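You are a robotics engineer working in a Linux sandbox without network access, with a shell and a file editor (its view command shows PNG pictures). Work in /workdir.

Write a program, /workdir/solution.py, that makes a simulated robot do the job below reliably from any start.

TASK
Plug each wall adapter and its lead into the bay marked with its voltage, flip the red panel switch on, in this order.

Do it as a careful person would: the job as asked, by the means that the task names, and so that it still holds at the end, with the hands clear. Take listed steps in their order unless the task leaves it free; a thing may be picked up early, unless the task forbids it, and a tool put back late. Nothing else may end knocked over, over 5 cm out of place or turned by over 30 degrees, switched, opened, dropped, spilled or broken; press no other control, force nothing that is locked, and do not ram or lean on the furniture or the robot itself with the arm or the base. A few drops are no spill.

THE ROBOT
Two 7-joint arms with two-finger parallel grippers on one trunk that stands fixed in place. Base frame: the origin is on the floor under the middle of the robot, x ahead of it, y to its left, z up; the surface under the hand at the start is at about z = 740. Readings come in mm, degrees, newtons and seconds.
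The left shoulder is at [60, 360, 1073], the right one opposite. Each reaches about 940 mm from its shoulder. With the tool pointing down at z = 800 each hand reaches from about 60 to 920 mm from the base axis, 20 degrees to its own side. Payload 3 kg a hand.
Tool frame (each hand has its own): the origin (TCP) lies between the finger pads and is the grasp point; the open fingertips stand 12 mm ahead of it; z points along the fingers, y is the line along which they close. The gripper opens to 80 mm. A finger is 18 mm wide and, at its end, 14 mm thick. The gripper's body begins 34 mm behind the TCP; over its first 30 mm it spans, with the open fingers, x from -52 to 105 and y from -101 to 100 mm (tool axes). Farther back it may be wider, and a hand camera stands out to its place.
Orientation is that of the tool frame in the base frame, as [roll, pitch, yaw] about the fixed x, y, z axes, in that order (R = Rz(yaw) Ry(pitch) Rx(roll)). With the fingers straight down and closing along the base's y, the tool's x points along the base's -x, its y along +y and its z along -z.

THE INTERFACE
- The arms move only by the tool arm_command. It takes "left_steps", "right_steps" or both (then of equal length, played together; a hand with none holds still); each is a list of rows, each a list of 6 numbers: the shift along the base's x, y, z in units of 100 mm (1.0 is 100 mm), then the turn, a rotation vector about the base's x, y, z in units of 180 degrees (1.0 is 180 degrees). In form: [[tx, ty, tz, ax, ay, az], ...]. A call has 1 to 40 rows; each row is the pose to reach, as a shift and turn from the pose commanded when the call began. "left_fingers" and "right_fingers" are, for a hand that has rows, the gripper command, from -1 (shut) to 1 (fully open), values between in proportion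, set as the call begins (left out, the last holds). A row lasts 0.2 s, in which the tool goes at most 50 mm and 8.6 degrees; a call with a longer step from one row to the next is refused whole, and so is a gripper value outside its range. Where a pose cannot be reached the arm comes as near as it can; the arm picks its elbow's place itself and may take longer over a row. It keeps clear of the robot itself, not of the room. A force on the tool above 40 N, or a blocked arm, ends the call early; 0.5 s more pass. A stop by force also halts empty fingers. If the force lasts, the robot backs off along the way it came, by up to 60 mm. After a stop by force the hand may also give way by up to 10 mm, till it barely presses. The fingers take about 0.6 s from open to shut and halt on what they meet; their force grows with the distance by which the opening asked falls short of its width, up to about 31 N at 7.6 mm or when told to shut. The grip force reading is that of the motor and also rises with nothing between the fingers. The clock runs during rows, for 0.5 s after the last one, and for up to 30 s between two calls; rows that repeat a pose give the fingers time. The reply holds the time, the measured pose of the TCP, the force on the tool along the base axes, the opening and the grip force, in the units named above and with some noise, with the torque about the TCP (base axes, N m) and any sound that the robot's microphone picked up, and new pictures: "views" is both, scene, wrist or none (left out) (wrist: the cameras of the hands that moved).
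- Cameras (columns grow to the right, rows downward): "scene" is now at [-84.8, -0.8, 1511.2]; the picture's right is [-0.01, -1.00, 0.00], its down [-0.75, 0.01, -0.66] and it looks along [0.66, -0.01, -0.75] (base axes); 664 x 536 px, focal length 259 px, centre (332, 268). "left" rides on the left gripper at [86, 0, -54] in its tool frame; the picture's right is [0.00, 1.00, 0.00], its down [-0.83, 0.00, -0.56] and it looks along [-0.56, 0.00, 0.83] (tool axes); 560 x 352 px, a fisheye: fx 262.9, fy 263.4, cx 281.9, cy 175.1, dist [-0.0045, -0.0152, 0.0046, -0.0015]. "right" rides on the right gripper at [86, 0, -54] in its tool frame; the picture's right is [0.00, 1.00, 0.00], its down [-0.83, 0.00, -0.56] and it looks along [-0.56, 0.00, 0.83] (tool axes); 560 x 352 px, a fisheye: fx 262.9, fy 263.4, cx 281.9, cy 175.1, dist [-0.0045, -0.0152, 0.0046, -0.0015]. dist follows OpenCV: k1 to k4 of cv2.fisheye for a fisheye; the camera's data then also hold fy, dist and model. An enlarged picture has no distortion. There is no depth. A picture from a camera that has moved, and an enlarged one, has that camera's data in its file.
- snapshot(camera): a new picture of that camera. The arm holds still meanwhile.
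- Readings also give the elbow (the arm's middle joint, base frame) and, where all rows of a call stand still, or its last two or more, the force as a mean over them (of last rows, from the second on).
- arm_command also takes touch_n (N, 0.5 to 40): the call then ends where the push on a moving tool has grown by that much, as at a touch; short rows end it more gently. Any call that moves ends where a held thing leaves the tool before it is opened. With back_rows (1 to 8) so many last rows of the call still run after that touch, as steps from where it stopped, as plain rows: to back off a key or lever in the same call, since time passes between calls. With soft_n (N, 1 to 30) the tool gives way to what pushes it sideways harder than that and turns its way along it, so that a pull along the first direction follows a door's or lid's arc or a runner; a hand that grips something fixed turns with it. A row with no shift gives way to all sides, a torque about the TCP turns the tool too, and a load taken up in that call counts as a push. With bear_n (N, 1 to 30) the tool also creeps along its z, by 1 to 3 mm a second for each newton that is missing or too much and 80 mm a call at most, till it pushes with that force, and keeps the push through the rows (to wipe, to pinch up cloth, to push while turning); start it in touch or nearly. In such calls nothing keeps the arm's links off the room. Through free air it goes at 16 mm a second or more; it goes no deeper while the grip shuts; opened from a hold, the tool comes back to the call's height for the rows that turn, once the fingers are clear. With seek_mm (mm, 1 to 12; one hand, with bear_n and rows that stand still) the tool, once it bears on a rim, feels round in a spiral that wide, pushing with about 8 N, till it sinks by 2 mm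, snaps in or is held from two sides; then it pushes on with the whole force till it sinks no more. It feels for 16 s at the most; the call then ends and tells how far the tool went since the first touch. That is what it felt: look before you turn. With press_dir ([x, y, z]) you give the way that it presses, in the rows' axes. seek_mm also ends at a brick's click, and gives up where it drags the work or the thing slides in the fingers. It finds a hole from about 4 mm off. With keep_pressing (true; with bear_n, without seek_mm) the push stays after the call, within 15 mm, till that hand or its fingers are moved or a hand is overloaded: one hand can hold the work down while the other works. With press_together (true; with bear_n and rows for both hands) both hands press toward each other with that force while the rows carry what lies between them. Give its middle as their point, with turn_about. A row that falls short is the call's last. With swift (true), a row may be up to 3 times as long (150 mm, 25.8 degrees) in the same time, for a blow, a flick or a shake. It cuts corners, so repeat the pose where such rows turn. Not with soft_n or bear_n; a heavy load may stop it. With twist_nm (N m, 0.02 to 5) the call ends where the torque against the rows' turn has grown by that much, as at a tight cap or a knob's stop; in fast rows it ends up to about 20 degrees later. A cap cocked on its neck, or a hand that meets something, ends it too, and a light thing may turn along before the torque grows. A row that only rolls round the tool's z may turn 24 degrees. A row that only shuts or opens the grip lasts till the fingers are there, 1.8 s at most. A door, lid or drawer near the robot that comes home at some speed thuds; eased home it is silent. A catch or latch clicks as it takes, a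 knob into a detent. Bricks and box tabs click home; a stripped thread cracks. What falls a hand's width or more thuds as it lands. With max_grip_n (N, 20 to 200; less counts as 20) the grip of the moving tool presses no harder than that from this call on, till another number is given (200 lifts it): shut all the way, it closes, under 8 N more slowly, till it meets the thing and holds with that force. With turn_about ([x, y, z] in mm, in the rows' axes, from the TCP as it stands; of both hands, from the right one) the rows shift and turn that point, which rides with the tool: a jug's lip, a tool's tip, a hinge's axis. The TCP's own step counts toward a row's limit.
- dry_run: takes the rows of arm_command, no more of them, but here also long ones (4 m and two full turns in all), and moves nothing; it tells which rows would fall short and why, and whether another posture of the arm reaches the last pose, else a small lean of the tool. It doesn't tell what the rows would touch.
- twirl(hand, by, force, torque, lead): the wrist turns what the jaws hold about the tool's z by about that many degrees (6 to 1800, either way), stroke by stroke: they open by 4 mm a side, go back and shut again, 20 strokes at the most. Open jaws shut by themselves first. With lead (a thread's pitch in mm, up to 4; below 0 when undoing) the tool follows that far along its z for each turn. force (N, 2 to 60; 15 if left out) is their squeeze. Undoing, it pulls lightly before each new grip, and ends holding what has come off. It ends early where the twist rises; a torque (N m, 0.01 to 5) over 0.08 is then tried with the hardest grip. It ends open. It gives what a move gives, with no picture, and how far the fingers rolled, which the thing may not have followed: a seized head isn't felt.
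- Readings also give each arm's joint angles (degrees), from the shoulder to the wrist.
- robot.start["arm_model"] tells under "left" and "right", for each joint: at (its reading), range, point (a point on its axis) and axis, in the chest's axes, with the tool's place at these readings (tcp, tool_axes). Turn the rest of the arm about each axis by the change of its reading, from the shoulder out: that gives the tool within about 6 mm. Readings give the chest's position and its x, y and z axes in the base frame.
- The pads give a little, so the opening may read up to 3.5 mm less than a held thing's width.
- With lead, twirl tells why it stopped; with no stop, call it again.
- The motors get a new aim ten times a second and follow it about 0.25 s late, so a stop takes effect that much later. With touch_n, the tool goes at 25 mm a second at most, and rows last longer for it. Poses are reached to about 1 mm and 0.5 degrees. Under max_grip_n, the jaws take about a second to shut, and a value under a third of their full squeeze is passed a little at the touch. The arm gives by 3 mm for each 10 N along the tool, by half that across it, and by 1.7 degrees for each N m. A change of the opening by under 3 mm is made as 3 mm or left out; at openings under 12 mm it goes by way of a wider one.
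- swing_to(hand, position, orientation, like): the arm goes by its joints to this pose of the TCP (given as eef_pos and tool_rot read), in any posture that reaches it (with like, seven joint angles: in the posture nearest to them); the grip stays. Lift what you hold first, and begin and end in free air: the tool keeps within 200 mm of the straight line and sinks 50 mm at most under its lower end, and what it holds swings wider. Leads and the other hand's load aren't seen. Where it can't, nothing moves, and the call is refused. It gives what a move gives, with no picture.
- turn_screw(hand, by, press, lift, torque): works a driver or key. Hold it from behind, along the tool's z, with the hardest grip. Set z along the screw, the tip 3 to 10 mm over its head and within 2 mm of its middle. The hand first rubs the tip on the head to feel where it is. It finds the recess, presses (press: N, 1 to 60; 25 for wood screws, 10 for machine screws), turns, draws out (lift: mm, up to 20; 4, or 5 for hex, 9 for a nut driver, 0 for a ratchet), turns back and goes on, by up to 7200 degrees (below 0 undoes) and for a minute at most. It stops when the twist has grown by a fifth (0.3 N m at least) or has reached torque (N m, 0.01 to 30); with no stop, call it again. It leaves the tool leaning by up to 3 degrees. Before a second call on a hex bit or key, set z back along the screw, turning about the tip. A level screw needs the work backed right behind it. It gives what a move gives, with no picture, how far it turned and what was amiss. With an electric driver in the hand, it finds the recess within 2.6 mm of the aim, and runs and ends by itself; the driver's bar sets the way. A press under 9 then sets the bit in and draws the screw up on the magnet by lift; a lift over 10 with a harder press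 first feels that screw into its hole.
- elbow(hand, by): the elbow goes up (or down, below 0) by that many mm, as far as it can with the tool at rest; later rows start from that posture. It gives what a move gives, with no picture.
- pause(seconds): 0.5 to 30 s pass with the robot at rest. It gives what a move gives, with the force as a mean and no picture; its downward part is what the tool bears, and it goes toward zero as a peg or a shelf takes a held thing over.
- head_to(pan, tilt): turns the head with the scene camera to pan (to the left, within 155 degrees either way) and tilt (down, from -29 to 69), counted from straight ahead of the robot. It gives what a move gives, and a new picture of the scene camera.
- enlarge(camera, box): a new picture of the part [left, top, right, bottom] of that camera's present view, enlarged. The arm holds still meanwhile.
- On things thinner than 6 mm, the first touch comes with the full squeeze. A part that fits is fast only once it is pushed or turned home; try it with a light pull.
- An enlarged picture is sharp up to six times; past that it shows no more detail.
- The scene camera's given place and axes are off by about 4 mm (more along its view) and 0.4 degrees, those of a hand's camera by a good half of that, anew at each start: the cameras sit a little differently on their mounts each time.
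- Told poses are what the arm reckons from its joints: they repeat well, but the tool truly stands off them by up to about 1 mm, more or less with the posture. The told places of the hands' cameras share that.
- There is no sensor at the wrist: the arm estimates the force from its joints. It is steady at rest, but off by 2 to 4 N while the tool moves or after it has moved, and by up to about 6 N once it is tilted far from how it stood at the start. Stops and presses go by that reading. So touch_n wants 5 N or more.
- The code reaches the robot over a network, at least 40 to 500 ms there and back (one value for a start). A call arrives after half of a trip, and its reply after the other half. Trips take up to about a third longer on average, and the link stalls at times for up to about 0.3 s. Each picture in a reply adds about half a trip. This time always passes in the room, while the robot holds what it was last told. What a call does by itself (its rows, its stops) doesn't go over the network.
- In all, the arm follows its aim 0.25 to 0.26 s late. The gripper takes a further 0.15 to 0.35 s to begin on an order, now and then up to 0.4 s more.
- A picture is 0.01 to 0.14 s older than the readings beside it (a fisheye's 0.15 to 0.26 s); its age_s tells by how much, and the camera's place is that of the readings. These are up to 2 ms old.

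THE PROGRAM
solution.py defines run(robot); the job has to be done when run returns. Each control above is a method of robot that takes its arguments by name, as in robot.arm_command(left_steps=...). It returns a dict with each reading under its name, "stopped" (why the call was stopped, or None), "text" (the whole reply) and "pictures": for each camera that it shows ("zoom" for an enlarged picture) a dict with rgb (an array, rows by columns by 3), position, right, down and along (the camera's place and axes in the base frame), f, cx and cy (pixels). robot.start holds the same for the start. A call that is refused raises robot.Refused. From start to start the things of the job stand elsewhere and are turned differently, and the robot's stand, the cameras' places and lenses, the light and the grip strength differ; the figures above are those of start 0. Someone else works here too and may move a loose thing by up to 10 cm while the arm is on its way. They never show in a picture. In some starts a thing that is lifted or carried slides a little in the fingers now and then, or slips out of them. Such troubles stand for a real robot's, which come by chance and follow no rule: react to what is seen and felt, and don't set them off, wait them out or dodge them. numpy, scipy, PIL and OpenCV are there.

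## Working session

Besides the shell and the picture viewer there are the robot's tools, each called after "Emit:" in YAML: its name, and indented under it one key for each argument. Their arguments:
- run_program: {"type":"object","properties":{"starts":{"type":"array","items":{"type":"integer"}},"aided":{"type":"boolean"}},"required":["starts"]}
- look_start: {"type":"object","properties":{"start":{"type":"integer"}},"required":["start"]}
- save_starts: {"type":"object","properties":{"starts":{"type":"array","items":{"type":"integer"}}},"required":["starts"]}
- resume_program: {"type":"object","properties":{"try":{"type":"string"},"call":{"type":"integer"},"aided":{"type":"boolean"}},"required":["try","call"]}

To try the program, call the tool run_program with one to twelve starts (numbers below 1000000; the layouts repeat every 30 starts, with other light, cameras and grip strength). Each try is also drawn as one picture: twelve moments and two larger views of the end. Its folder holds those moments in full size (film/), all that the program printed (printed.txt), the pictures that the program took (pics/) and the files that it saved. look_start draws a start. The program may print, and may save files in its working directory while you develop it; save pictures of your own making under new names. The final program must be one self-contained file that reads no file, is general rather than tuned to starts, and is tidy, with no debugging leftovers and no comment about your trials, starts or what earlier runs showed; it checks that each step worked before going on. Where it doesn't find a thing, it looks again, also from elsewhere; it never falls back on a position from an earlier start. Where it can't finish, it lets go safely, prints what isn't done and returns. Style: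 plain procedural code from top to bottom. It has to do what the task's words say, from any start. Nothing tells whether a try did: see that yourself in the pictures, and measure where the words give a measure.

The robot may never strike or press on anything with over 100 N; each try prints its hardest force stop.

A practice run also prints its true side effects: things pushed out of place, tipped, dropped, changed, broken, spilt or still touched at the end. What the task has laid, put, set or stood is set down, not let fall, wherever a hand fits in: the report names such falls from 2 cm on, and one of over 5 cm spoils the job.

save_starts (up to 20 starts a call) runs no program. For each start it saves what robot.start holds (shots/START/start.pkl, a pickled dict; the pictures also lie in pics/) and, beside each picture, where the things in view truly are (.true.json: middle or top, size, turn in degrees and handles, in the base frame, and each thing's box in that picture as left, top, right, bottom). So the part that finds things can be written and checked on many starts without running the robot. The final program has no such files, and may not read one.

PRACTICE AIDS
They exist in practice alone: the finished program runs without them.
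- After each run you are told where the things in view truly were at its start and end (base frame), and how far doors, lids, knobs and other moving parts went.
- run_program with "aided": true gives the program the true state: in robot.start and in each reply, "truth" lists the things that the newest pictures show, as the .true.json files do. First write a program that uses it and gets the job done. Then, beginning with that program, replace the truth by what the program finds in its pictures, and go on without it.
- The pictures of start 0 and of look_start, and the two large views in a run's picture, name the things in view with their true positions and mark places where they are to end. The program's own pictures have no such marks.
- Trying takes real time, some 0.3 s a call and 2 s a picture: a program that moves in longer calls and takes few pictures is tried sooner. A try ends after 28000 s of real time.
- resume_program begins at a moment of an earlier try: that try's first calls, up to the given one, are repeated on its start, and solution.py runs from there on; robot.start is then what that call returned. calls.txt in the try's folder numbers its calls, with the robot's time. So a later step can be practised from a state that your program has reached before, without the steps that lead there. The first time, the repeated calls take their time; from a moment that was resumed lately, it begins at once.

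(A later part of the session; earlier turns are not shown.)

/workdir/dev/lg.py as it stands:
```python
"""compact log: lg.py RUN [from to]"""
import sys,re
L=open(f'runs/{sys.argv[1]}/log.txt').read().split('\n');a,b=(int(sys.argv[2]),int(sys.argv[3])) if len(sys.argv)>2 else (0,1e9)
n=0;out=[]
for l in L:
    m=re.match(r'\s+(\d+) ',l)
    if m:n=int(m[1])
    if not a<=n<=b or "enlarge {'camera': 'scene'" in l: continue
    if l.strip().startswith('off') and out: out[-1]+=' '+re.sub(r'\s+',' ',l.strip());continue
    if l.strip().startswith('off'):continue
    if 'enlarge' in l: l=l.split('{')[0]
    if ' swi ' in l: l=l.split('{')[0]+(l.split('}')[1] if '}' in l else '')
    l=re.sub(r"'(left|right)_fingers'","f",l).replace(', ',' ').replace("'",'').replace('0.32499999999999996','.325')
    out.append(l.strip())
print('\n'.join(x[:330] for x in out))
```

```bash
cd /workdir && for s in 0 4 5 13 15; do echo == $s; python3 dev/lg.py 009_start$s | grep -A9 "^HOLD" | grep -v "^--" | sed -e 's/ q \[[^]]*\]//' | grep -v "pau l\|pau r\|f: \| swi " | cut -c1-250; done
```

```text
== 0
HOLD A5 (-75.8 560.6 790.8 y-0.0 l-0.6 r-0.4) grip (-10.8 -0.5 5.0 y0.4 l30.1 r-0.5) true [-75.5 561.1 791. ] yaw -90.0 tilt 90
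32 t52 arm l (-65.1 560.9 785.0 y0.6 l30.1 r-0.8) F [2.8 1.0 -0.1] w 41.8 off [ 0.2 0.4 -0. ] 0.3 rest 3
33 t54 arm l (-54.9 561.1 784.9 y0.5 l30.0 r-0.2) F [-0.2 3.6 -3.2] w 41.8 {touch_n: 11} off [-0.1 0.6 -0.1] 0.3 rest 0
34 t56 arm l (-39.3 561.3 785.1 y0.7 l29.9 r-0.4) F [-15.4 4.3 2.5] w 41.8 {touch_n: 38} [heard: snap] off [-5. 0.1 0.2] 0.2 rest 0
36 t58 arm l (-39.3 561.3 784.9 y0.6 l30.1 r-0.3) F [10.5 0.6 0.6] w 41.8 {touch_n: 38} off [ 3. 0. -0.2] 0.2 rest 0
38 t62 arm l (-39.7 561.2 935.0 y0.7 l30.0 r-0.3) F [2.2 -0.7 0.3] w 52.8 off [-0.4 -0. 0. ] 0.1 rest 0
SURVEY A19(-86.2 206.7 -23) A15(-92.7 44.1 -10) A12(-155.4 325.3 11) A9(-130.6 599.4 0) A5*(-29.2 -0.2 0) P19(-89.9 147.9 -24) P15(-83.6 -14.4 -9) P12(-127.8 273.3 11) P9(-111.3 543.2 0) P5(-137.9 384.3 -24)
HOLD P5 (-73.0 507.9 782.3 y5.0 l-0.3 r-0.0) grip (-6.1 -0.4 10.2 y0.4 l24.4 r-0.3) true [-72.5 508.1 782. ] yaw -85.0 tilt 90
INJECT [ 2.1 -1.4]
51 t83 arm l (-33.2 506.4 791.1 y0.4 l24.4 r-0.6) F [1.7 2.1 -0.5] w 9.7 off [ 0.4 -0.2 -0.5] 0.3 rest 3
52 t84 arm l (-33.7 506.9 791.4 y0.2 l24.4 r-0.1) F [2.5 0.4 0.5] w 9.7 off [-0.1 0.3 -0.2] 0.2 rest 2
53 t86 arm l (-25.4 506.8 791.3 y0.2 l24.2 r0.0) F [-5.5 1.3 1.7] w 9.7 {touch_n: 11} off [-2.3 0.2 -0.3] 0.4 rest 0
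54 t88 arm l (-23.4 506.7 789.9 y0.2 l23.2 r-0.1) F [-24.7 3.3 1.3] w 9.7 {touch_n: 38} off [-8.3 -0.1 -1.4] 1.0 rest 0
56 t90 arm l (-26.3 506.8 790.1 y0.3 l23.3 r-0.1) F [3.2 1.8 1.6] w 9.7 {touch_n: 38} off [ 0.1 -0. 0.2] 0.1 rest 0
58 t93 arm l (-26.2 507.4 935.3 y0.3 l22.9 r0.0) F [0.8 1.4 0.6] w 17.7 off [0.1 0.3 0.3] 0.1 rest 0
HOLD P5 (-73.5 509.0 782.2 y-1.0 l-0.1 r-0.4) grip (-6.8 -0.6 10.3 y-0.0 l24.8 r0.0) true [-73.5 509.1 782. ] yaw -90.0 tilt 89
85 t139 arm l (-33.8 508.8 790.5 y0.1 l24.7 r-0.3) F [1.6 0.4 0.5] w 9.9 off [0.5 0.4 0.2] 0.3 rest 3
86 t141 arm l (-34.9 508.6 790.3 y-0.1 l24.7 r0.2) F [0.3 0.9 1.1] w 9.9 off [-0.6 0.2 0. ] 0.2 rest 2
87 t143 arm l (-25.2 509.0 790.3 y-0.0 l24.7 r0.3) F [-0.3 3.8 1.0] w 9.9 {touch_n: 11} off [-1.4 0.6 0. ] 0.3 rest 0
88 t144 arm l (-17.5 509.1 790.3 y-0.1 l24.6 r0.3) F [-4.7 2.7 1.5] w 9.9 {touch_n: 38} [heard: snap] off [-1.7 0.1 0. ] 0.1 rest 0
90 t146 arm l (-18.3 509.3 790.1 y-0.2 l24.9 r0.2) F [7.8 0.2 0.7] w 9.9 {touch_n: 38} off [ 2.1 0.1 -0.2] 0.3 rest 0
92 t149 arm l (-19.1 509.8 935.3 y-0.2 l24.9 r0.3) F [2.9 0.5 0.4] w 17.9 off [-0.8 0.6 0.3] 0.0 rest 0
HOLD A12 (-75.2 336.2 791.1 y-0.0 l-0.1 r-0.3) grip (-11.0 -0.5 4.7 y0.5 l29.7 r-0.2) true [-75.2 337.1 791. ] yaw -90.0 tilt 90
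119 t196 arm l (-65.5 337.0 784.8 y0.6 l29.7 r-0.5) F [1.7 0.0 0.7] w 41.8 off [0. 0.5 0.1] 0.2 rest 3
120 t197 arm l (-65.4 336.1 784.8 y0.6 l29.7 r-0.5) F [1.6 1.8 -0.1] w 41.8 off [ 0.1 -0.4 0.1] 0.2 rest 2
121 t199 arm l (-54.6 336.9 784.7 y0.9 l29.9 r-0.4) F [2.4 3.3 2.5] w 41.8 {touch_n: 11} off [0.4 0.4 0. ] 0.4 rest 0
122 t201 arm l (-40.1 336.6 784.9 y1.2 l29.6 r-0.3) F [-15.5 6.6 5.0] w 41.8 {touch_n: 38} [heard: snap] off [-5.6 -0.4 0.2] 0.5 rest 0
124 t203 arm l (-40.1 336.7 784.7 y1.1 l29.8 r-0.3) F [9.7 -0.9 1.8] w 41.7 {touch_n: 38} off [ 3. 0.1 -0.2] 0.2 rest 0
126 t207 arm l (-39.9 336.9 935.1 y1.1 l29.9 r-0.2) F [2.5 3.3 2.2] w 52.7 off [0.3 0.3 0.1] 0.0 rest 0
== 4
HOLD A12 (-75.1 338.7 790.8 y-0.3 l-0.2 r0.3) grip (-9.8 0.6 4.8 y-0.1 l30.2 r-0.1) true [-75.4 338.5 791. ] yaw -91.0 tilt 90
INJECT [2.  1.5]
46 t74 arm l (-63.6 336.4 783.6 y0.1 l30.3 r-0.2) F [0.5 -0.5 -0.5] w 41.8 off [0.7 0.8 0.3] 0.2 rest 3
47 t76 arm l (-64.6 335.1 782.7 y-0.5 l30.3 r0.1) F [0.2 -0.1 0.2] w 41.8 off [-0.3 -0.5 -0.6] 0.3 rest 2
48 t77 arm l (-57.9 335.0 782.9 y-0.3 l30.0 r0.1) F [-7.9 1.3 -1.9] w 41.8 {touch_n: 11} off [-4.1 -0.6 -0.4] 0.3 rest 0
49 t81 arm l (-44.6 337.5 784.2 y-1.3 l30.5 r0.0) F [-0.9 0.5 -0.5] w 41.8 {bear_n: 12 seek_mm: 5 press_dir: [0.9999982468623183 0.00187250428301948 0.0]} [the left tool went since the first touch: [13.2 2.6 1.3] stopped in row 10 (left hand): it san
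50 t82 arm l (-39.3 337.3 784.7 y-1.0 l30.2 r-0.0) F [-17.7 3.2 2.9] w 41.8 {touch_n: 38} [heard: snap] off [-6. -0.2 0.5] 0.4 rest 0
52 t84 arm l (-39.3 337.3 784.7 y-1.0 l30.3 r-0.0) F [5.5 -3.6 0.4] w 41.8 {touch_n: 38} off [3. 0. 0.] 0.1 rest 0
HOLD P12 (-72.1 284.5 782.2 y-5.1 l0.3 r0.0) grip (-5.0 -1.2 9.8 y5.6 l25.0 r-0.0) true [-72.1 283.9 782. ] yaw -89.0 tilt 91
77 t123 arm r (-32.8 283.1 789.4 y6.1 l24.9 r-0.2) F [-0.6 -0.2 0.4] w 9.9 off [-0.3 -0.7 -0.4] 0.4 rest 3
78 t124 arm r (-32.9 284.1 789.5 y5.4 l24.9 r0.4) F [-0.4 -0.4 0.5] w 9.9 off [-0.4 0.3 -0.3] 0.4 rest 2
79 t126 arm r (-24.5 283.6 789.5 y5.3 l25.0 r0.2) F [-8.0 -3.9 0.1] w 9.9 {touch_n: 11} off [-2.5 -0.1 -0.3] 0.3 rest 0
80 t127 arm r (-20.3 282.7 789.0 y5.3 l24.8 r0.1) F [-18.3 -9.5 2.1] w 9.9 {touch_n: 38} off [-6.3 -0.9 -0.5] 0.2 rest 0
82 t129 arm r (-22.7 282.4 789.2 y5.2 l24.9 r0.0) F [0.6 -1.5 -0.2] w 9.9 {touch_n: 38} off [ 0.6 -0.3 0.2] 0.2 rest 0
84 t132 arm r (-23.5 282.8 934.5 y5.2 l24.8 r0.0) F [-1.6 -0.7 -0.7] w 17.8 off [-0.1 -0.4 -0.5] 0.0 rest 0
!! the plug for bay 3 from the switch: it stopped 2.3 mm short
== 5
HOLD A12 (-75.6 336.5 790.5 y-0.2 l-0.0 r-0.0) grip (-11.1 -0.5 4.2 y-0.1 l30.0 r-0.2) true [-74.5 336.3 791. ] yaw -90.0 tilt 90
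46 t68 arm l (-65.4 336.4 784.0 y-0.3 l30.0 r-0.1) F [-2.2 2.4 -2.3] w 41.8 off [ 0.2 -0.1 -0.2] 0.2 rest 3
47 t70 arm l (-54.8 337.0 784.3 y0.4 l30.1 r-0.7) F [-2.2 5.0 -1.1] w 41.8 {touch_n: 11} off [0.3 0.5 0.1] 0.5 rest 0
48 t72 arm l (-40.4 336.7 784.2 y0.7 l30.0 r-0.7) F [-18.2 9.8 0.1] w 41.8 {touch_n: 38} [heard: snap] off [-5.8 -0.3 -0.1] 0.3 rest 0
50 t74 arm l (-40.4 337.1 783.9 y0.4 l30.3 r-0.7) F [6.7 2.1 -2.1] w 41.8 {touch_n: 38} off [ 2.9 0.4 -0.3] 0.4 rest 0
52 t77 arm l (-40.3 337.0 935.6 y0.3 l30.3 r-0.5) F [-2.0 2.2 -2.1] w 52.5 off [ 0.1 -0. 0.6] 0.1 rest 0
SURVEY A19(-80.1 222.5 20) A15(-124.2 76.3 -7) A12*(-30.9 -0.3 0) A9(-114.8 535.4 -14) A5(-210.2 437.2 26) P19(-44.1 176.2 20) P15(-111.3 18.6 -5) P12(-147.5 284.4 28) P9(-109.4 476.2 -12) P5(-169.4 395.2 26)
HOLD P12 (-73.0 283.5 781.9 y5.8 l-0.1 r-0.0) grip (-5.7 -0.1 10.4 y-0.1 l24.8 r-0.1) true [-73.5 283.7 782. ] yaw -85.0 tilt 90
65 t98 arm r (-32.8 284.4 790.1 y0.3 l24.9 r-0.0) F [0.3 0.1 0.9] w 9.6 off [ 0.4 -0.5 -0.3] 0.5 rest 3
66 t99 arm r (-33.1 284.6 791.1 y-0.3 l24.9 r-0.0) F [0.6 -0.2 0.1] w 9.6 off [ 0.1 -0.3 0.7] 0.2 rest 2
67 t101 arm r (-24.6 286.0 790.7 y-0.6 l24.6 r0.1) F [-3.4 0.1 -1.2] w 9.6 {touch_n: 11} off [-1.9 1.1 0.3] 0.5 rest 0
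68 t102 arm r (-17.0 286.1 790.6 y-0.7 l24.5 r-0.1) F [-6.3 -2.5 0.1] w 9.6 {touch_n: 38} [heard: snap] off [-2.3 0.1 -0.1] 0.3 rest 0
70 t104 arm r (-17.7 286.1 790.6 y-1.2 l24.8 r-0.0) F [6.5 1.9 -1.8] w 9.6 {touch_n: 38} off [ 2.3 -0. 0. ] 0.5 rest 0
72 t107 arm r (-18.2 285.8 935.7 y-1.7 l24.7 r-0.0) F [0.7 0.8 -1.1] w 17.8 off [-0.5 -0.4 0.7] 0.5 rest 0
HOLD A5 (-75.8 560.2 790.8 y-0.1 l-0.3 r-0.5) grip (-11.4 -0.4 4.0 y-0.0 l29.9 r0.0) true [-75.5 560.3 791. ] yaw -90.0 tilt 90
99 t150 arm l (-65.9 560.2 784.2 y0.1 l30.0 r-0.3) F [-1.4 3.0 -3.0] w 41.8 off [ 0. -0.4 0.2] 0.3 rest 3
100 t152 arm l (-55.6 561.4 783.7 y-0.2 l30.1 r0.2) F [-1.0 3.8 -2.0] w 41.8 {touch_n: 11} off [-0.2 0.8 -0.3] 0.3 rest 0
101 t154 arm l (-39.5 561.0 784.3 y-0.1 l29.8 r0.1) F [-16.7 6.2 -0.2] w 41.8 {touch_n: 38} [heard: snap] off [-4.6 -0.4 0.6] 0.3 rest 0
103 t156 arm l (-39.6 561.1 784.1 y-0.2 l30.1 r0.2) F [7.5 3.6 -2.3] w 41.8 {touch_n: 38} off [ 2.9 0.1 -0.2] 0.2 rest 0
105 t159 arm l (-39.8 561.2 934.8 y-0.2 l30.0 r0.2) F [-1.4 2.8 -0.2] w 52.5 off [-0.3 0.2 -0.2] 0.1 rest 0
SURVEY A19(-80.1 222.5 20) A15(-124.2 76.3 -7) A12*(-30.8 -0.3 0) A9(-151.3 605.1 -0) A5*(-29.5 -0.1 0) P19(-44.1 176.2 20) P15(-111.3 18.5 -5) P12*(-10.7 0.3 -1) P9(-109.3 476.5 -14) P5(-166.6 394.3 -42)
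HOLD P5 (-74.6 507.8 783.0 y4.6 l0.1 r-0.0) grip (-6.9 -0.2 10.7 y0.4 l24.9 r-0.1) true [-73.5 508.3 783. ] yaw -86.0 tilt 89
118 t179 arm l (-35.3 509.1 790.6 y0.3 l24.8 r-0.3) F [-1.3 2.8 -1.3] w 9.6 off [-0.9 0.3 -0.1] 0.3 rest 3
119 t180 arm l (-34.1 509.0 791.0 y0.3 l24.8 r-0.3) F [-1.2 2.5 -2.1] w 9.6 off [0.3 0.2 0.3] 0.3 rest 2
120 t182 arm l (-24.8 509.0 791.1 y0.3 l24.6 r-0.2) F [-4.1 5.2 -2.4] w 9.6 {touch_n: 11} off [-0.9 0.2 0.4] 0.4 rest 0
121 t183 arm l (-16.9 509.2 790.8 y0.4 l24.6 r-0.3) F [-7.3 5.4 -1.1] w 9.6 {touch_n: 38} [heard: snap] off [-1. 0.2 -0.3] 0.1 rest 0
123 t185 arm l (-17.2 509.2 790.7 y0.3 l24.9 r-0.3) F [4.5 1.7 -2.8] w 9.6 {touch_n: 38} off [ 2.7 0. -0.1] 0.3 rest 0
125 t189 arm l (-16.8 508.6 935.5 y0.3 l24.8 r-0.3) F [-1.1 4.1 -2.0] w 17.8 off [ 0.3 -0.6 0.5] 0.0 rest 0
== 13
HOLD A12 (-75.0 336.8 790.7 y0.2 l0.3 r0.5) grip (-9.5 0.4 4.4 y0.1 l30.0 r0.4) true [-75.5 337.2 791. ] yaw -90.0 tilt 90
INJECT [ 2.5 -0.3]
32 t55 arm r (-64.1 334.8 784.5 y0.1 l30.2 r0.7) F [-0.1 0.6 -1.7] w 41.9 off [-0. -0.1 -0.2] 0.4 rest 3
33 t57 arm r (-54.5 336.4 784.7 y0.2 l30.0 r0.3) F [-0.7 4.1 -2.2] w 41.9 {touch_n: 11} off [-1. 1.5 -0. ] 0.1 rest 0
34 t59 arm r (-39.5 337.1 784.7 y0.0 l29.7 r0.3) F [-16.8 -2.5 0.1] w 41.9 {touch_n: 38} [heard: snap] off [-6.5 0.7 0. ] 0.4 rest 0
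36 t61 arm r (-39.5 337.0 784.5 y0.1 l29.9 r0.3) F [8.1 5.3 -2.4] w 41.9 {touch_n: 38} off [ 3. -0.1 -0.2] 0.2 rest 0
38 t65 arm r (-40.0 337.2 935.2 y0.1 l29.9 r0.3) F [0.7 1.4 -0.9] w 52.8 off [-0.5 0.2 0.2] 0.1 rest 0
HOLD P12 (-73.1 285.4 782.2 y0.7 l0.1 r0.2) grip (-4.7 0.2 10.2 y0.4 l24.9 r0.1) true [-74.4 285.2 782. ] yaw -89.0 tilt 90
65 t113 arm r (-31.9 285.0 789.8 y0.6 l24.7 r0.1) F [0.1 1.6 -2.8] w 9.9 off [ 0.3 -0.2 -0.4] 0.3 rest 3
66 t115 arm r (-31.9 285.0 789.8 y0.6 l24.7 r0.1) F [0.0 1.6 -2.7] w 9.9 off [ 0.3 -0.2 -0.4] 0.3 rest 2
67 t117 arm r (-23.7 285.1 790.4 y0.0 l24.6 r0.1) F [-5.7 -0.8 -1.1] w 9.9 {touch_n: 11} off [-2. -0.1 0.2] 0.5 rest 0
68 t118 arm r (-16.7 285.0 790.4 y0.1 l24.5 r0.1) F [-8.4 -1.9 -0.2] w 9.9 {touch_n: 38} [heard: snap] off [-3.1 -0.1 0. ] 0.1 rest 0
70 t120 arm r (-17.5 284.8 790.2 y0.1 l24.9 r0.2) F [6.8 3.1 -2.7] w 9.9 {touch_n: 38} off [ 2.2 -0.2 -0.2] 0.4 rest 0
72 t124 arm r (-17.4 284.2 934.8 y0.1 l24.8 r0.2) F [0.8 2.0 -1.0] w 17.8 off [ 0.1 -0.6 -0.2] 0.1 rest 0
HOLD A15 (-74.9 224.8 791.6 y0.1 l0.2 r0.2) grip (-10.6 0.3 5.1 y-0.1 l30.3 r0.4) true [-75.2 225.2 792. ] yaw -90.0 tilt 90
85 t148 arm r (-65.0 225.0 785.5 y-0.1 l30.4 r0.6) F [1.5 0.9 -0.3] w 41.9 off [ 0.1 -0.3 0.4] 0.2 rest 3
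86 t150 arm r (-65.1 225.1 785.5 y-0.1 l30.4 r0.6) F [1.5 0.9 -0.2] w 41.9 off [-0. -0.2 0.4] 0.2 rest 2
87 t152 arm r (-55.1 225.0 785.0 y-0.1 l30.4 r0.5) F [0.0 0.4 -2.1] w 41.9 {touch_n: 11} off [-0.5 -0.3 -0.1] 0.2 rest 0
88 t154 arm r (-40.2 224.9 785.1 y-0.1 l30.1 r0.5) F [-16.6 -3.3 -0.3] w 41.9 {touch_n: 38} [heard: snap] off [-6.1 -0.1 0.1] 0.3 rest 0
90 t156 arm r (-40.3 224.8 784.8 y0.0 l30.4 r0.5) F [9.5 4.4 -3.1] w 41.9 {touch_n: 38} off [ 2.9 -0.2 -0.2] 0.3 rest 0
92 t160 arm r (-40.9 224.9 935.6 y0.0 l30.4 r0.4) F [0.5 4.1 -1.8] w 52.8 off [-0.6 0.1 0.6] 0.1 rest 0
HOLD P15 (-72.7 175.3 782.5 y-9.7 l-0.2 r0.4) grip (-6.4 -3.8 10.8 y16.0 l24.8 r0.4) true [-74.1 173.2 782. ] yaw -84.0 tilt 90
105 t182 arm r (-34.3 169.4 790.9 y16.4 l24.8 r0.2) F [-1.8 0.7 0.0] w 9.6 off [-0.4 0.3 0.1] 0.4 rest 3
106 t184 arm r (-26.3 169.8 790.6 y16.0 l24.5 r0.7) F [-8.0 0.0 0.0] w 9.6 {touch_n: 11} off [-2.9 0.6 -0.2] 0.5 rest 0
107 t202 arm r (-21.3 167.3 786.6 y14.2 l24.9 r-0.2) F [-8.7 -0.9 -5.7] w 9.2 {bear_n: 12 seek_mm: 5 press_dir: [0.9999975257353025 -0.002224527651618405 0.0]} [the right tool went since the first touch: [5.0 -2.5 -4.0]] off [ 2.1 -1.9 -4.2] 2.1 rest
108 t203 arm r (-20.5 167.7 787.0 y13.8 l24.9 r-0.6) F [-23.3 -1.5 -5.8] w 9.6 {touch_n: 38} off [-4.9 0.4 0.4] 0.7 rest 0
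110 t205 arm r (-21.4 167.3 786.7 y13.9 l24.8 r-0.5) F [-2.7 0.2 -7.0] w 9.6 {touch_n: 38} off [ 1.9 -0.5 -0.3] 0.2 rest 0
112 t209 arm r (-18.9 166.7 937.4 y14.4 l24.8 r-0.8) F [0.1 0.7 -1.5] w 17.8 off [ 2.6 -0.6 2.4] 0.5 rest 0
== 15
HOLD A15 (-74.0 224.7 790.3 y-0.2 l-0.2 r-0.3) grip (-9.2 -0.4 3.9 y-0.4 l29.5 r0.1) true [-74.9 224.3 790. ] yaw -91.0 tilt 90
INJECT [ 1.  -2.3]
46 t80 arm r (-63.1 223.3 786.3 y-0.5 l29.4 r-0.2) F [-0.5 -0.4 1.0] w 41.9 off [ 0.7 -0.3 0.2] 0.4 rest 3
47 t81 arm r (-64.1 223.5 786.0 y-0.3 l29.4 r0.4) F [0.0 -1.1 -0.2] w 41.9 off [-0.3 -0.1 -0.1] 0.4 rest 2
48 t83 arm r (-54.5 224.5 784.7 y-0.1 l29.2 r0.4) F [-0.2 2.5 -3.4] w 41.9 {touch_n: 11} off [-1.2 1. -1.4] 0.6 rest 0
49 t85 arm r (-38.8 225.3 784.7 y-0.3 l29.0 r0.2) F [-15.1 -4.2 2.2] w 41.9 {touch_n: 38} [heard: snap] off [-6.1 0.7 0. ] 0.4 rest 0
51 t88 arm r (-38.8 225.2 784.3 y-0.2 l29.4 r0.3) F [7.1 3.1 0.1] w 41.9 {touch_n: 38} off [ 2.9 -0.1 -0.3] 0.4 rest 0
53 t91 arm r (-38.4 225.4 934.3 y-0.1 l29.4 r0.2) F [0.5 0.8 0.9] w 52.9 off [ 0.3 0.3 -0.7] 0.1 rest 0
HOLD P15 (-71.3 172.8 782.9 y1.8 l-0.2 r0.3) grip (-5.9 -0.2 10.5 y-0.2 l24.7 r0.0) true [-71.7 173.3 782. ] yaw -88.0 tilt 94
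66 t115 arm r (-33.0 173.3 790.6 y-0.0 l24.5 r0.3) F [-0.7 1.6 0.4] w 9.7 off [0.4 0.5 0.1] 0.4 rest 3
67 t116 arm r (-33.3 172.5 790.5 y-0.2 l24.8 r-0.1) F [-0.3 0.9 0.1] w 9.7 off [ 0.1 -0.3 0. ] 0.2 rest 2
68 t118 arm r (-24.4 173.2 790.3 y-0.1 l24.6 r-0.0) F [-5.0 2.4 0.3] w 9.7 {touch_n: 11} off [-1.5 0.4 -0.2] 0.1 rest 0
69 t119 arm r (-18.0 173.5 790.2 y-0.2 l24.5 r-0.1) F [-6.6 1.6 -0.1] w 9.7 {touch_n: 38} [heard: snap] off [-3.1 0.3 -0.1] 0.2 rest 0
71 t121 arm r (-18.1 173.3 790.2 y-0.2 l25.0 r-0.1) F [6.6 3.8 -0.3] w 9.7 {touch_n: 38} off [ 2.5 -0.2 -0.1] 0.5 rest 0
73 t125 arm r (-18.4 173.3 934.9 y-0.2 l24.9 r-0.1) F [-0.3 -0.5 1.3] w 17.6 off [-0.4 -0. -0.1] 0.1 rest 0
```

```bash
cd /workdir && ls && wc -l src/* && cat mk.sh && cat src/a_see.py
```

```text
dev
mk.sh
pics
runs
shots
solution.py
src
src_v1
start0
  414 src/a_see.py
  190 src/b_plan.py
  460 src/c_act.py
  102 src/d_dbg.py
 1166 total
#!/bin/sh
cd /workdir/src && cat a_see.py b_plan.py c_act.py > ../dev/prog.py && cat ../dev/prog.py ${1-d_dbg.py} > ../solution.py && python3 -c "import ast;ast.parse(open('/workdir/solution.py').read())"
"""Plug each wall adapter and its lead into the bay of its voltage, then flip the red switch on.

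Everything is planned in the panel's frame: x points into its face (0 on the face), y to the
left (0 at the switch), z is the height over the floor. Poses are 4 x 4 matrices, in mm.
A thing's own x points along its pins. A hand's own x points to its camera and its fingers
along -z. Bays are numbered from the switch, and a thing is known by its key:
(kind, number of the bay whose marking it bears).
"""
import itertools
import math

import cv2
import numpy as np
from numpy.linalg import inv, norm
from scipy.optimize import least_squares, minimize
from scipy.spatial.transform import Rotation

TABLE = 740.0
HANDS = ("left", "right")

# The panel
BAYS = 94.0 + 112.0 * np.arange(5)
HOLE_Z = TABLE + 40.0
HOLES = np.array([[0.0, bay + y, HOLE_Z] for bay in BAYS for y in (28.5, 9.5, -33.0)])
PIVOT_Z = TABLE + 62.0

# The things, measured from their middles
KEYS = [(kind, bay) for kind in ("adapter", "plug") for bay in range(len(BAYS))]
LYING_Z = {"adapter": TABLE + 14.0, "plug": TABLE + 5.6, "lead": TABLE + 1.6}
TIP = {"adapter": 49.5, "plug": 22.5}
HOME_X = {"adapter": -30.5, "plug": -13.0}
HOME_Y = {"adapter": 19.0, "plug": -33.0}

# Classes of pixels: 0 to 4 are the colours of the bays' markings
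BLACK, MAT = 5, 6


# ---------------------------------------------------------------- geometry

def pose(x=0.0, y=0.0, z=0.0, yaw=0.0, lean=0.0):
    T = np.eye(4)
    T[:3, :3] = Rotation.from_euler("ZY", [yaw, -lean], degrees=True).as_matrix()
    T[:3, 3] = x, y, z
    return T


def nudge(v):
    """The pose of a shift (mm) and a rotation vector (degrees), or many such."""
    v = np.array(v, float)
    T = np.zeros(v.shape[:-1] + (4, 4))
    T[..., :3, :3] = Rotation.from_rotvec(v[..., 3:], degrees=True).as_matrix()
    T[..., :3, 3] = v[..., :3]
    T[..., 3, 3] = 1
    return T


def nudges(ways, *values):
    """Every combination of the values for three of the six ways to move."""
    v = np.zeros((math.prod(map(len, values)), 6))
    v[:, ways] = grid(*values)
    return v


def apply(T, points):
    """The points as placed by a pose, or by each of many poses."""
    shift = T[:3, 3] if T.ndim == 2 else T[:, None, :3, 3]
    return np.asarray(points, float) @ T[..., :3, :3].swapaxes(-1, -2) + shift


def yaw_of(T):
    return math.degrees(math.atan2(-T[0, 1], T[1, 1]))


def apart(A, B):
    """Distance and angle between two poses."""
    return norm(A[:3, 3] - B[:3, 3]), math.degrees(Rotation.from_matrix(A[:3, :3] @ B[:3, :3].T).magnitude())


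def grid(xs, ys, zs):
    return np.stack(np.meshgrid(xs, ys, zs, indexing="ij"), -1).reshape(-1, 3).astype(float)


def home(key):
    kind, bay = key
    return pose(HOME_X[kind], BAYS[bay] + HOME_Y[kind], HOLE_Z)


# ---------------------------------------------------------------- cameras

def camera(picture, frame=np.eye(4), mount=np.zeros(6)):
    """A picture with its camera's pose in the given frame, corrected for the mount's error."""
    T = np.eye(4)
    T[:3] = np.array([picture[name] for name in ("right", "down", "along", "position")], float).T
    return dict(picture, T=inv(frame) @ T @ nudge(mount), rgb=np.asarray(picture["rgb"], np.float32))


def project(cam, points):
    x, y, z = np.moveaxis((points - cam["T"][:3, 3]) @ cam["T"][:3, :3], -1, 0)
    if cam.get("model") == "fisheye":
        r = np.hypot(x, y) + 1e-9
        t = np.minimum(np.arctan2(r, z), 1.5)
        scale = t * np.polyval([*cam["dist"][::-1], 1.0], t * t) / r
    else:
        scale = 1.0 / np.maximum(z, 1e-3)
    return np.stack([cam["cx"] + cam["f"] * x * scale, cam["cy"] + cam.get("fy", cam["f"]) * y * scale], -1)


def in_view(cam, points):
    pixels = project(cam, points)
    return ((pixels > 2) & (pixels < np.array(cam["rgb"].shape[1::-1]) - 2)).all(-1)


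def sample(cam, image, points):
    """The image's values where the points show (0 outside of it)."""
    pixels = np.clip(project(cam, points) - 0.5, -9, 9999).astype(np.float32).reshape(-1, 1, 2)
    parts = [cv2.remap(image, pixels[i:i + 30000], None, cv2.INTER_LINEAR) for i in range(0, len(pixels), 30000)]
    return np.concatenate(parts).reshape(points.shape[:-1] + image.shape[2:])


def median_colour(cams, points):
    return np.median(np.concatenate([sample(c, c["rgb"], points)[in_view(c, points)] for c in cams]), 0) + 10


# ---------------------------------------------------------------- finding the panel

def match_panel(cam, xs, ys, yaws):
    """The score and the pose, among those given, at which the bay plates and their dark frame fit best."""
    bright = grid([0], (BAYS[:, None] + [-46, -15, 46]).ravel(), TABLE + np.array([18, 52, 76]))
    gaps = grid([0], np.r_[BAYS + 56, 36, 22, -25], TABLE + np.array([18, 35, 52, 76, 100]))
    rims = grid([0], (BAYS[:, None] + [-30, 30]).ravel(), TABLE + np.array([7, 120]))
    points = np.r_[bright, gaps, rims]
    wanted = np.arange(len(points)) < len(bright)
    light = np.log(cam["rgb"].max(2) + 20)
    best = (-1.0, np.eye(4))
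    for yaw in yaws:
        poses = nudge(nudges([0, 1, 5], xs, ys, [yaw]))
        values = sample(cam, light, apply(poses, points))
        seen = values > 2.9
        count = seen.sum(1, keepdims=True) + 1e-6
        a = seen * (values - (values * seen).sum(1, keepdims=True) / count)
        b = seen * (wanted - (wanted * seen).sum(1, keepdims=True) / count)
        score = (a * b).sum(1) / np.sqrt(((a * a).sum(1) + 1) * (b * b).sum(1) + 1e-6)
        score *= count[:, 0] > 0.7 * count.max()
        best = max(best, (score.max(), poses[score.argmax()]), key=lambda found: found[0])
    return best


def find_holes(cam):
    """The socket holes that show near their expected places, each with the pixel of its middle."""
    found = []
    steps = np.arange(-40, 41) * 0.25
    patch = grid([0], steps, steps)
    for hole in HOLES:
        sight = hole - cam["T"][:3, 3]
        if not in_view(cam, hole + patch).all() or sight[0] < 0.4 * norm(sight):
            continue
        grey = sample(cam, cam["rgb"], hole + patch).mean(1)
        spots = cv2.GaussianBlur(grey.reshape(81, 81), (0, 0), 5).ravel()
        middle = patch[np.where(np.abs(patch).max(1) < 5.5, spots, 999).argmin()]
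        for _ in range(3):
            near = norm(patch - middle, axis=1) < 4.8
            low, high = np.percentile(grey[near], [5, 85])
            weight = near * np.clip((0.8 * high + 0.2 * low - grey) / (0.6 * (high - low) + 1e-3), 0, 1) + 1e-9
            middle = weight @ patch / weight.sum()
        if low < 0.6 * high and 4.5 < math.sqrt(weight.sum() / math.pi) / 2 < 7.5:
            found.append((hole, project(cam, hole + middle)))
    return found


def calibrate(pictures, frame):
    """Fit the panel's frame and the camera's mount error to the holes. None if too few holes fit."""
    near = np.arange(-24, 25, 1.5)
    cams = [camera(p, frame @ match_panel(camera(p, frame), near, near, [0])[1]) for p in pictures]
    told = [camera(p, frame) for p in pictures]

    def corrected(v):
        return [dict(cam, T=inv(pose(v[0], v[1], 0, v[2])) @ cam["T"] @ nudge(v[3:])) for cam in told]

    def errors(v):
        parts = [v[3:6] / [2, 2, 3.5], v[6:] / 0.25]
        for cam, found in zip(corrected(v), sightings):
            holes, pixels = map(np.array, zip(*found))
            mm_per_pixel = norm(holes - cam["T"][:3, 3], axis=1, keepdims=True) / cam["f"]
            parts.append(((project(cam, holes) - pixels) * mm_per_pixel / 0.3).ravel())
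        return np.concatenate(parts)

    v = np.zeros(9)
    for loss in ("soft_l1", "cauchy"):
        sightings = [find_holes(cam) for cam in cams]
        if min(map(len, sightings)) < 4:
            return None
        v = least_squares(errors, v, loss=loss).x
        cams = corrected(v)
    if np.mean(np.abs(errors(v)[6:]) < 2.5) < 0.85:
        return None
    mat = median_colour(cams, grid(np.arange(-250, -10, 6), np.arange(0, 600, 6), [TABLE]))
    return {"frame": frame @ pose(v[0], v[1], 0, v[2]), "mount": v[3:], "mat": mat}


# ---------------------------------------------------------------- finding the things

def tint(rgb, mat):
    """Colour without brightness, as against the mat's: this takes out a camera's colour cast."""
    ratio = rgb / mat
    return ratio / ratio.mean(-1, keepdims=True)


def read_palette(cams, mat):
    """Tints from full to washed out: of each bay's voltage marking, of neutral (the plates) and of the mat."""
    marks = [grid([0], bay + np.arange(-48, 49, 2), TABLE + np.arange(83, 114, 2)) for bay in BAYS]
    plates = grid([0], (BAYS[:, None] + [-46, -15, 46]).ravel(), TABLE + np.arange(18, 76, 2))
    neutral = tint(median_colour(cams, plates), mat)
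    colours = np.array([tint(median_colour(cams, mark), mat) for mark in marks])
    return np.array([[*(neutral + full * (colours - neutral)), neutral, np.ones(3)]
                     for full in (1.0, 0.75, 0.55, 0.4)], np.float32)


def classify(cam, mat, palette):
    """Give each pixel its brightness over the mat near it, and how far it is of each colour, black or mat."""
    rgb = cv2.GaussianBlur(cam["rgb"], (0, 0), 0.7) + 10
    tints = tint(rgb, mat).astype(np.float32)[..., None, :]
    cost = np.min([((tints - shades) ** 2).sum(-1) for shades in palette], 0) / 0.09 ** 2
    level = np.log((rgb / mat).max(2)).astype(np.float32)
    on_mat = (cost[..., MAT] < 1.0).astype(np.float32)
    usual = np.median(level[on_mat > 0]) if on_mat.any() else 0.0
    wide = (int(0.3 * cam["f"]) | 1,) * 2
    level -= (cv2.blur(on_mat * level, wide) + 0.03 * usual) / (cv2.blur(on_mat, wide) + 0.03)
    colourless = norm(palette[0, :BLACK] - palette[0, BLACK], axis=1) < 0.2
    cost[..., :BLACK] += (np.minimum(level[..., None] - np.where(colourless, 0.6, 0.25), 0) / 0.2) ** 2
    cost[..., BLACK] += (np.maximum(level + 0.05, 0) / 0.15) ** 2
    cost[..., BLACK] *= np.clip(1.4 + level, 0.1, 1)
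    cost[..., MAT] += (np.maximum(np.abs(level) - 0.35, 0) / 0.2) ** 2
    weight = np.exp(-0.5 * (cost - cost.min(-1, keepdims=True))).astype(np.float32)
    classes = np.ascontiguousarray(np.moveaxis(weight / weight.sum(-1, keepdims=True), -1, 0))
    return dict(cam, level=level, classes=classes)


def likeness(cam, key, poses):
    """How much the picture looks like this thing at each of the poses, from 0 to 1."""
    kind, bay = key
    colour, black = cam["classes"][bay], cam["classes"][BLACK]

    def read(image, *parts):
        return sample(cam, image, apply(poses, np.concatenate(parts)))

    def border(out):
        return (grid(np.arange(-28, 23, 6), [-17 - out, 17 + out], [14]),
                grid([24 + out, -32 - out], np.arange(-14, 15, 4), [14]))

    if kind == "adapter":
        label = read(colour, *border(-2), grid([19, 0, -3, -11], [-10, 0, 10], [14])).mean(-1)
        step = read(cam["level"], *border(-1.7)) - read(cam["level"], *border(1.7))
        return label * (0.2 + 0.8 * np.clip(step / 0.5, 0, 1).mean(-1))
    band = read(colour, grid([3.5, 5.5, 7.5], [-3.5, 0, 3.5], [3])).mean(-1)
    body = read(black, grid([-2, -6, -10], [-3, 0, 3], [2]), grid([-14, -17, -20], [0], [1])).mean(-1)
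    flanks = grid(np.arange(-20, 13, 4), [-9, 9], [0])
    return band * body * (1 - 0.6 * read(black, flanks).mean(-1)) * (1 - 0.4 * read(colour, flanks).mean(-1))


def best_place(cam, key, T, ways, reach, turn):
    """The likeliest pose within `reach` mm and `turn` degrees of T, by two shifts and a turn, and its likeness."""
    while True:
        shifts = np.linspace(-reach, reach, 9 if reach < 15 else 15)
        v = nudges(ways, shifts, shifts, np.linspace(-turn, turn, max(3, int(turn / 8)) * 2 + 1))
        poses = T @ nudge(v)
        score = likeness(cam, key, poses)
        best = (score - 1e-3 * norm(v[:, :3], axis=1) - 2e-4 * norm(v[:, 3:], axis=1)).argmax()
        T = poses[best]
        if reach < 3:
            return score[best], T
        reach, turn = reach / 3, min(turn / 2, 10)


def outline(kind, eye):
    """Points on a thing's sharp edges as seen from `eye` (in its own frame), and their outward normals."""
    if kind == "adapter":
        sides = [(grid(np.arange(-30, 23, 2), [s * 16.9], [14]), [0, s, 0]) for s in (-1, 1)]
        ends = [(grid([-4 + s * 28.1], np.arange(-14, 15, 2), [14]), [s, 0, 0]) for s in (-1, 1)]
        parts, roll = sides + ends, np.eye(4)
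    else:
        arc = np.radians(np.arange(-55, 56, 10))
        ring = np.stack([0 * arc, np.sin(arc), np.cos(arc)], 1)
        parts = [(ring * (5.2 if s * eye[0] > 0 else 5.8) + [5.5 + 4 * s, 0, 0], [s, 0, 0]) for s in (-1, 1)]
        for s in (-1, 1):
            parts += [(grid(np.arange(3, 8.1, 0.5), [s * 5.8], [0]), [0, s, 0]),
                      (grid(np.arange(-11, 0), [s * 5.15], [0]), [0, s, 0]),
                      (np.array([[x, s * (4.4 + 0.1 * x), 0] for x in range(-21, -13)]), [0, s, 0])]
        roll = nudge([0, 0, 0, math.degrees(math.atan2(-eye[1], eye[2])), 0, 0])
    points = np.concatenate([p for p, _ in parts])
    normals = np.concatenate([np.tile(n, (len(p), 1)) for p, n in parts])
    return apply(roll, points), apply(roll, normals)


def fit_edges(cam, key, T, leeway, hidden=-99.0):
    """Move T till the thing's edges lie on the picture's; `leeway` is how far each of the six ways may go.

    Behind x = `hidden`, the fingers cover a plug's flanks.
    """
    kind, bay = key
    free = np.nonzero(leeway)[0]
    v = np.zeros(6)
    for span in (2.0, 1.6, 1.3, 1.3):
        now = T @ nudge(v)
        eye = apply(inv(now), cam["T"][:3, 3])
        points, normals = outline(kind, eye)
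        across = apply(now, points[:, None] + normals[:, None] * np.linspace(-span, span, 14)[:, None])
        profile = sample(cam, cam["rgb"], across)
        outside = profile[:, -2:].mean(1)
        contrast = profile[:, :2].mean(1) - outside
        share = np.einsum("nsc,nc->ns", profile - outside[:, None], contrast) / ((contrast ** 2).sum(1) + 1)[:, None]
        offset = (np.clip(share, 0, 1).mean(1) - 0.5) * 2 * span * 14 / 13
        black, colour = (sample(cam, cam["classes"][c], across[:, [0, -1]]) for c in (BLACK, bay))
        own = np.where(points[:, :1] < 1, black, colour) if kind == "plug" else colour
        good = (own[:, 0] > 0.4) & (norm(contrast, axis=1) > 12) & in_view(cam, across).all(1)
        if kind == "plug":
            good &= (own[:, 1] < 0.5) & ((points[:, 0] > hidden) | (np.abs(points[:, 1]) < 3.6))
        else:
            good &= contrast.sum(1) > 0
        if good.sum() < 16:
            return None
        points, normals = points[good], normals[good]
        edge = points + normals * offset[good, None]
        along = np.cross(normals, eye - points if kind == "plug" else [0, 0, 1])
        pixels = project(cam, apply(now, edge))
        tangent = project(cam, apply(now, edge + along / norm(along, axis=1, keepdims=True))) - pixels
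        normal = tangent[:, ::-1] * [1, -1] / (tangent ** 2).sum(1, keepdims=True)

        def errors(moves):
            v[free] = moves
            misfit = ((project(cam, apply(T @ nudge(v), points)) - pixels) * normal).sum(1)
            return np.r_[misfit / 0.15, moves / np.array(leeway)[free]]

        v[free] = least_squares(errors, v[free], loss="soft_l1", max_nfev=12).x
    return T @ nudge(v)


def faces_forward(cam, key, T):
    """Tell an adapter's front from its back by the label's small print and its bar code."""
    def mean(image, rows):
        return sample(cam, image, apply(T, grid(rows, np.arange(-10, 11), [14]))).mean()

    grey, colour = np.log(cam["rgb"].mean(2) + 10), cam["classes"][key[1]]
    return mean(grey, [-1.2]) - mean(grey, [-6.8]) + 0.3 * (mean(colour, [8, 12, 16]) - mean(colour, [-16, -20, -24])) > 0


def locate(cam, key, T, reach, turn, hidden=-99.0):
    """The level pose of a thing that is expected near T, or None if it isn't seen there."""
    score, T = best_place(cam, key, T, [0, 1, 5], reach, turn)
    T = fit_edges(cam, key, T, [3, 3, 0, 0, 0, 6], hidden) if score > 0.35 else None
    if T is not None and key[0] == "adapter" and not faces_forward(cam, key, T):
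        return T @ pose(-8, yaw=180)
    return T


def search(cam, key, adapters):
    """Look over the whole mat for a lying thing, leaving out the labels of the adapters already found."""
    kind, bay = key
    xs, ys = np.arange(-400, -5, 2), np.arange(-130, 720, 2)
    spots = grid(xs, ys, [LYING_Z[kind] + (14 if kind == "adapter" else 3)])
    plan = sample(cam, cam["classes"][bay], spots)
    eye = cam["T"][:3, 3]
    for T in adapters:
        on_top = eye + (spots - eye) * (T[2, 3] + 14 - eye[2]) / (spots[:, 2:] - eye[2])
        plan[(np.abs(apply(inv(T), on_top)[:, :2] - [-4, 0]) < [33, 21]).all(1)] = 0
    plan = plan.reshape(len(xs), len(ys))
    size = 6 if kind == "adapter" else 1.5
    blobs = cv2.GaussianBlur(plan, (0, 0), size) - cv2.GaussianBlur(plan, (0, 0), 3 * size)
    peaks = np.flatnonzero((blobs == cv2.dilate(blobs, np.ones((9, 9)))) & (blobs > 0.1))
    best = (0.0, None)
    for i in peaks[np.argsort(-blobs.ravel()[peaks])][:5 if kind == "adapter" else 12]:
        seed = pose(*spots[i, :2], LYING_Z[kind])
        score, T = best_place(cam, key, seed, [0, 1, 5], 12 if kind == "adapter" else 7, 180)
        around = apply(T, grid(*[np.linspace(-1.2, 1.2, 12) * TIP[kind]] * 2, [0]))
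        score *= min(1.0, sample(cam, cam["classes"][MAT], around).mean() / 0.35)
        best = max(best, (score, T), key=lambda found: found[0])
    return best


def in_socket(cam, key):
    """The pose of a thing that sticks in its socket, all the way or not, or None."""
    T = locate(cam, key, home(key) @ pose(-3), 6, 6)
    if T is None:
        return None
    x, y, _ = T[:3, 3] - home(key)[:3, 3]
    return T if HOME_X[key[0]] + TIP[key[0]] > -x > -4 and abs(y) < 3 and abs(yaw_of(T)) < 10 else None


def edge_field(cam, blur):
    """Which way the picture's edges run at each pixel; faint ones count less."""
    grey = cv2.GaussianBlur(np.log(cam["rgb"].max(2) + 25), (0, 0), blur)
    slope = np.dstack(np.gradient(grey)) * blur
    return slope / (norm(slope, axis=2, keepdims=True) + 0.04)


def follow_label(before, first, after, T):
    """A held adapter's pose near T at which its label shows as it did at `first` before, and the misfit."""
    label = grid(np.arange(-34, 27, 0.6), np.arange(-19, 19, 0.6), [14])
    pixel = norm(T[:3, 3] - after["T"][:3, 3]) / after["f"]
    v = None
    for blur in (1.0, 0.5, 0.2):
        was = sample(before, edge_field(before, blur / pixel), apply(first, label))
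        strong = np.argsort(-norm(was, axis=1))[:3000:10 if v is None else 2]
        field = edge_field(after, blur / pixel)

        def misfit(moves):
            now = sample(after, field, apply(T @ nudge(np.insert(moves, [1, 2, 3], 0, -1)), label[strong]))
            return ((now - was[strong]) ** 2).sum(-1).mean(-1)

        if v is None:
            tries = grid(np.arange(-12, 13), np.arange(-10, 11, 2.5), np.arange(-24, 25, 4))
            v = tries[misfit(tries).argmin()]
        simplex = v + np.r_[np.zeros((1, 3)), np.diag([1, 2, 4]) * blur]
        v = minimize(misfit, v, method="Nelder-Mead", options={"initial_simplex": simplex, "xatol": 0.03}).x
    return T @ nudge(np.insert(v, [1, 2, 3], 0)), misfit(v)
```

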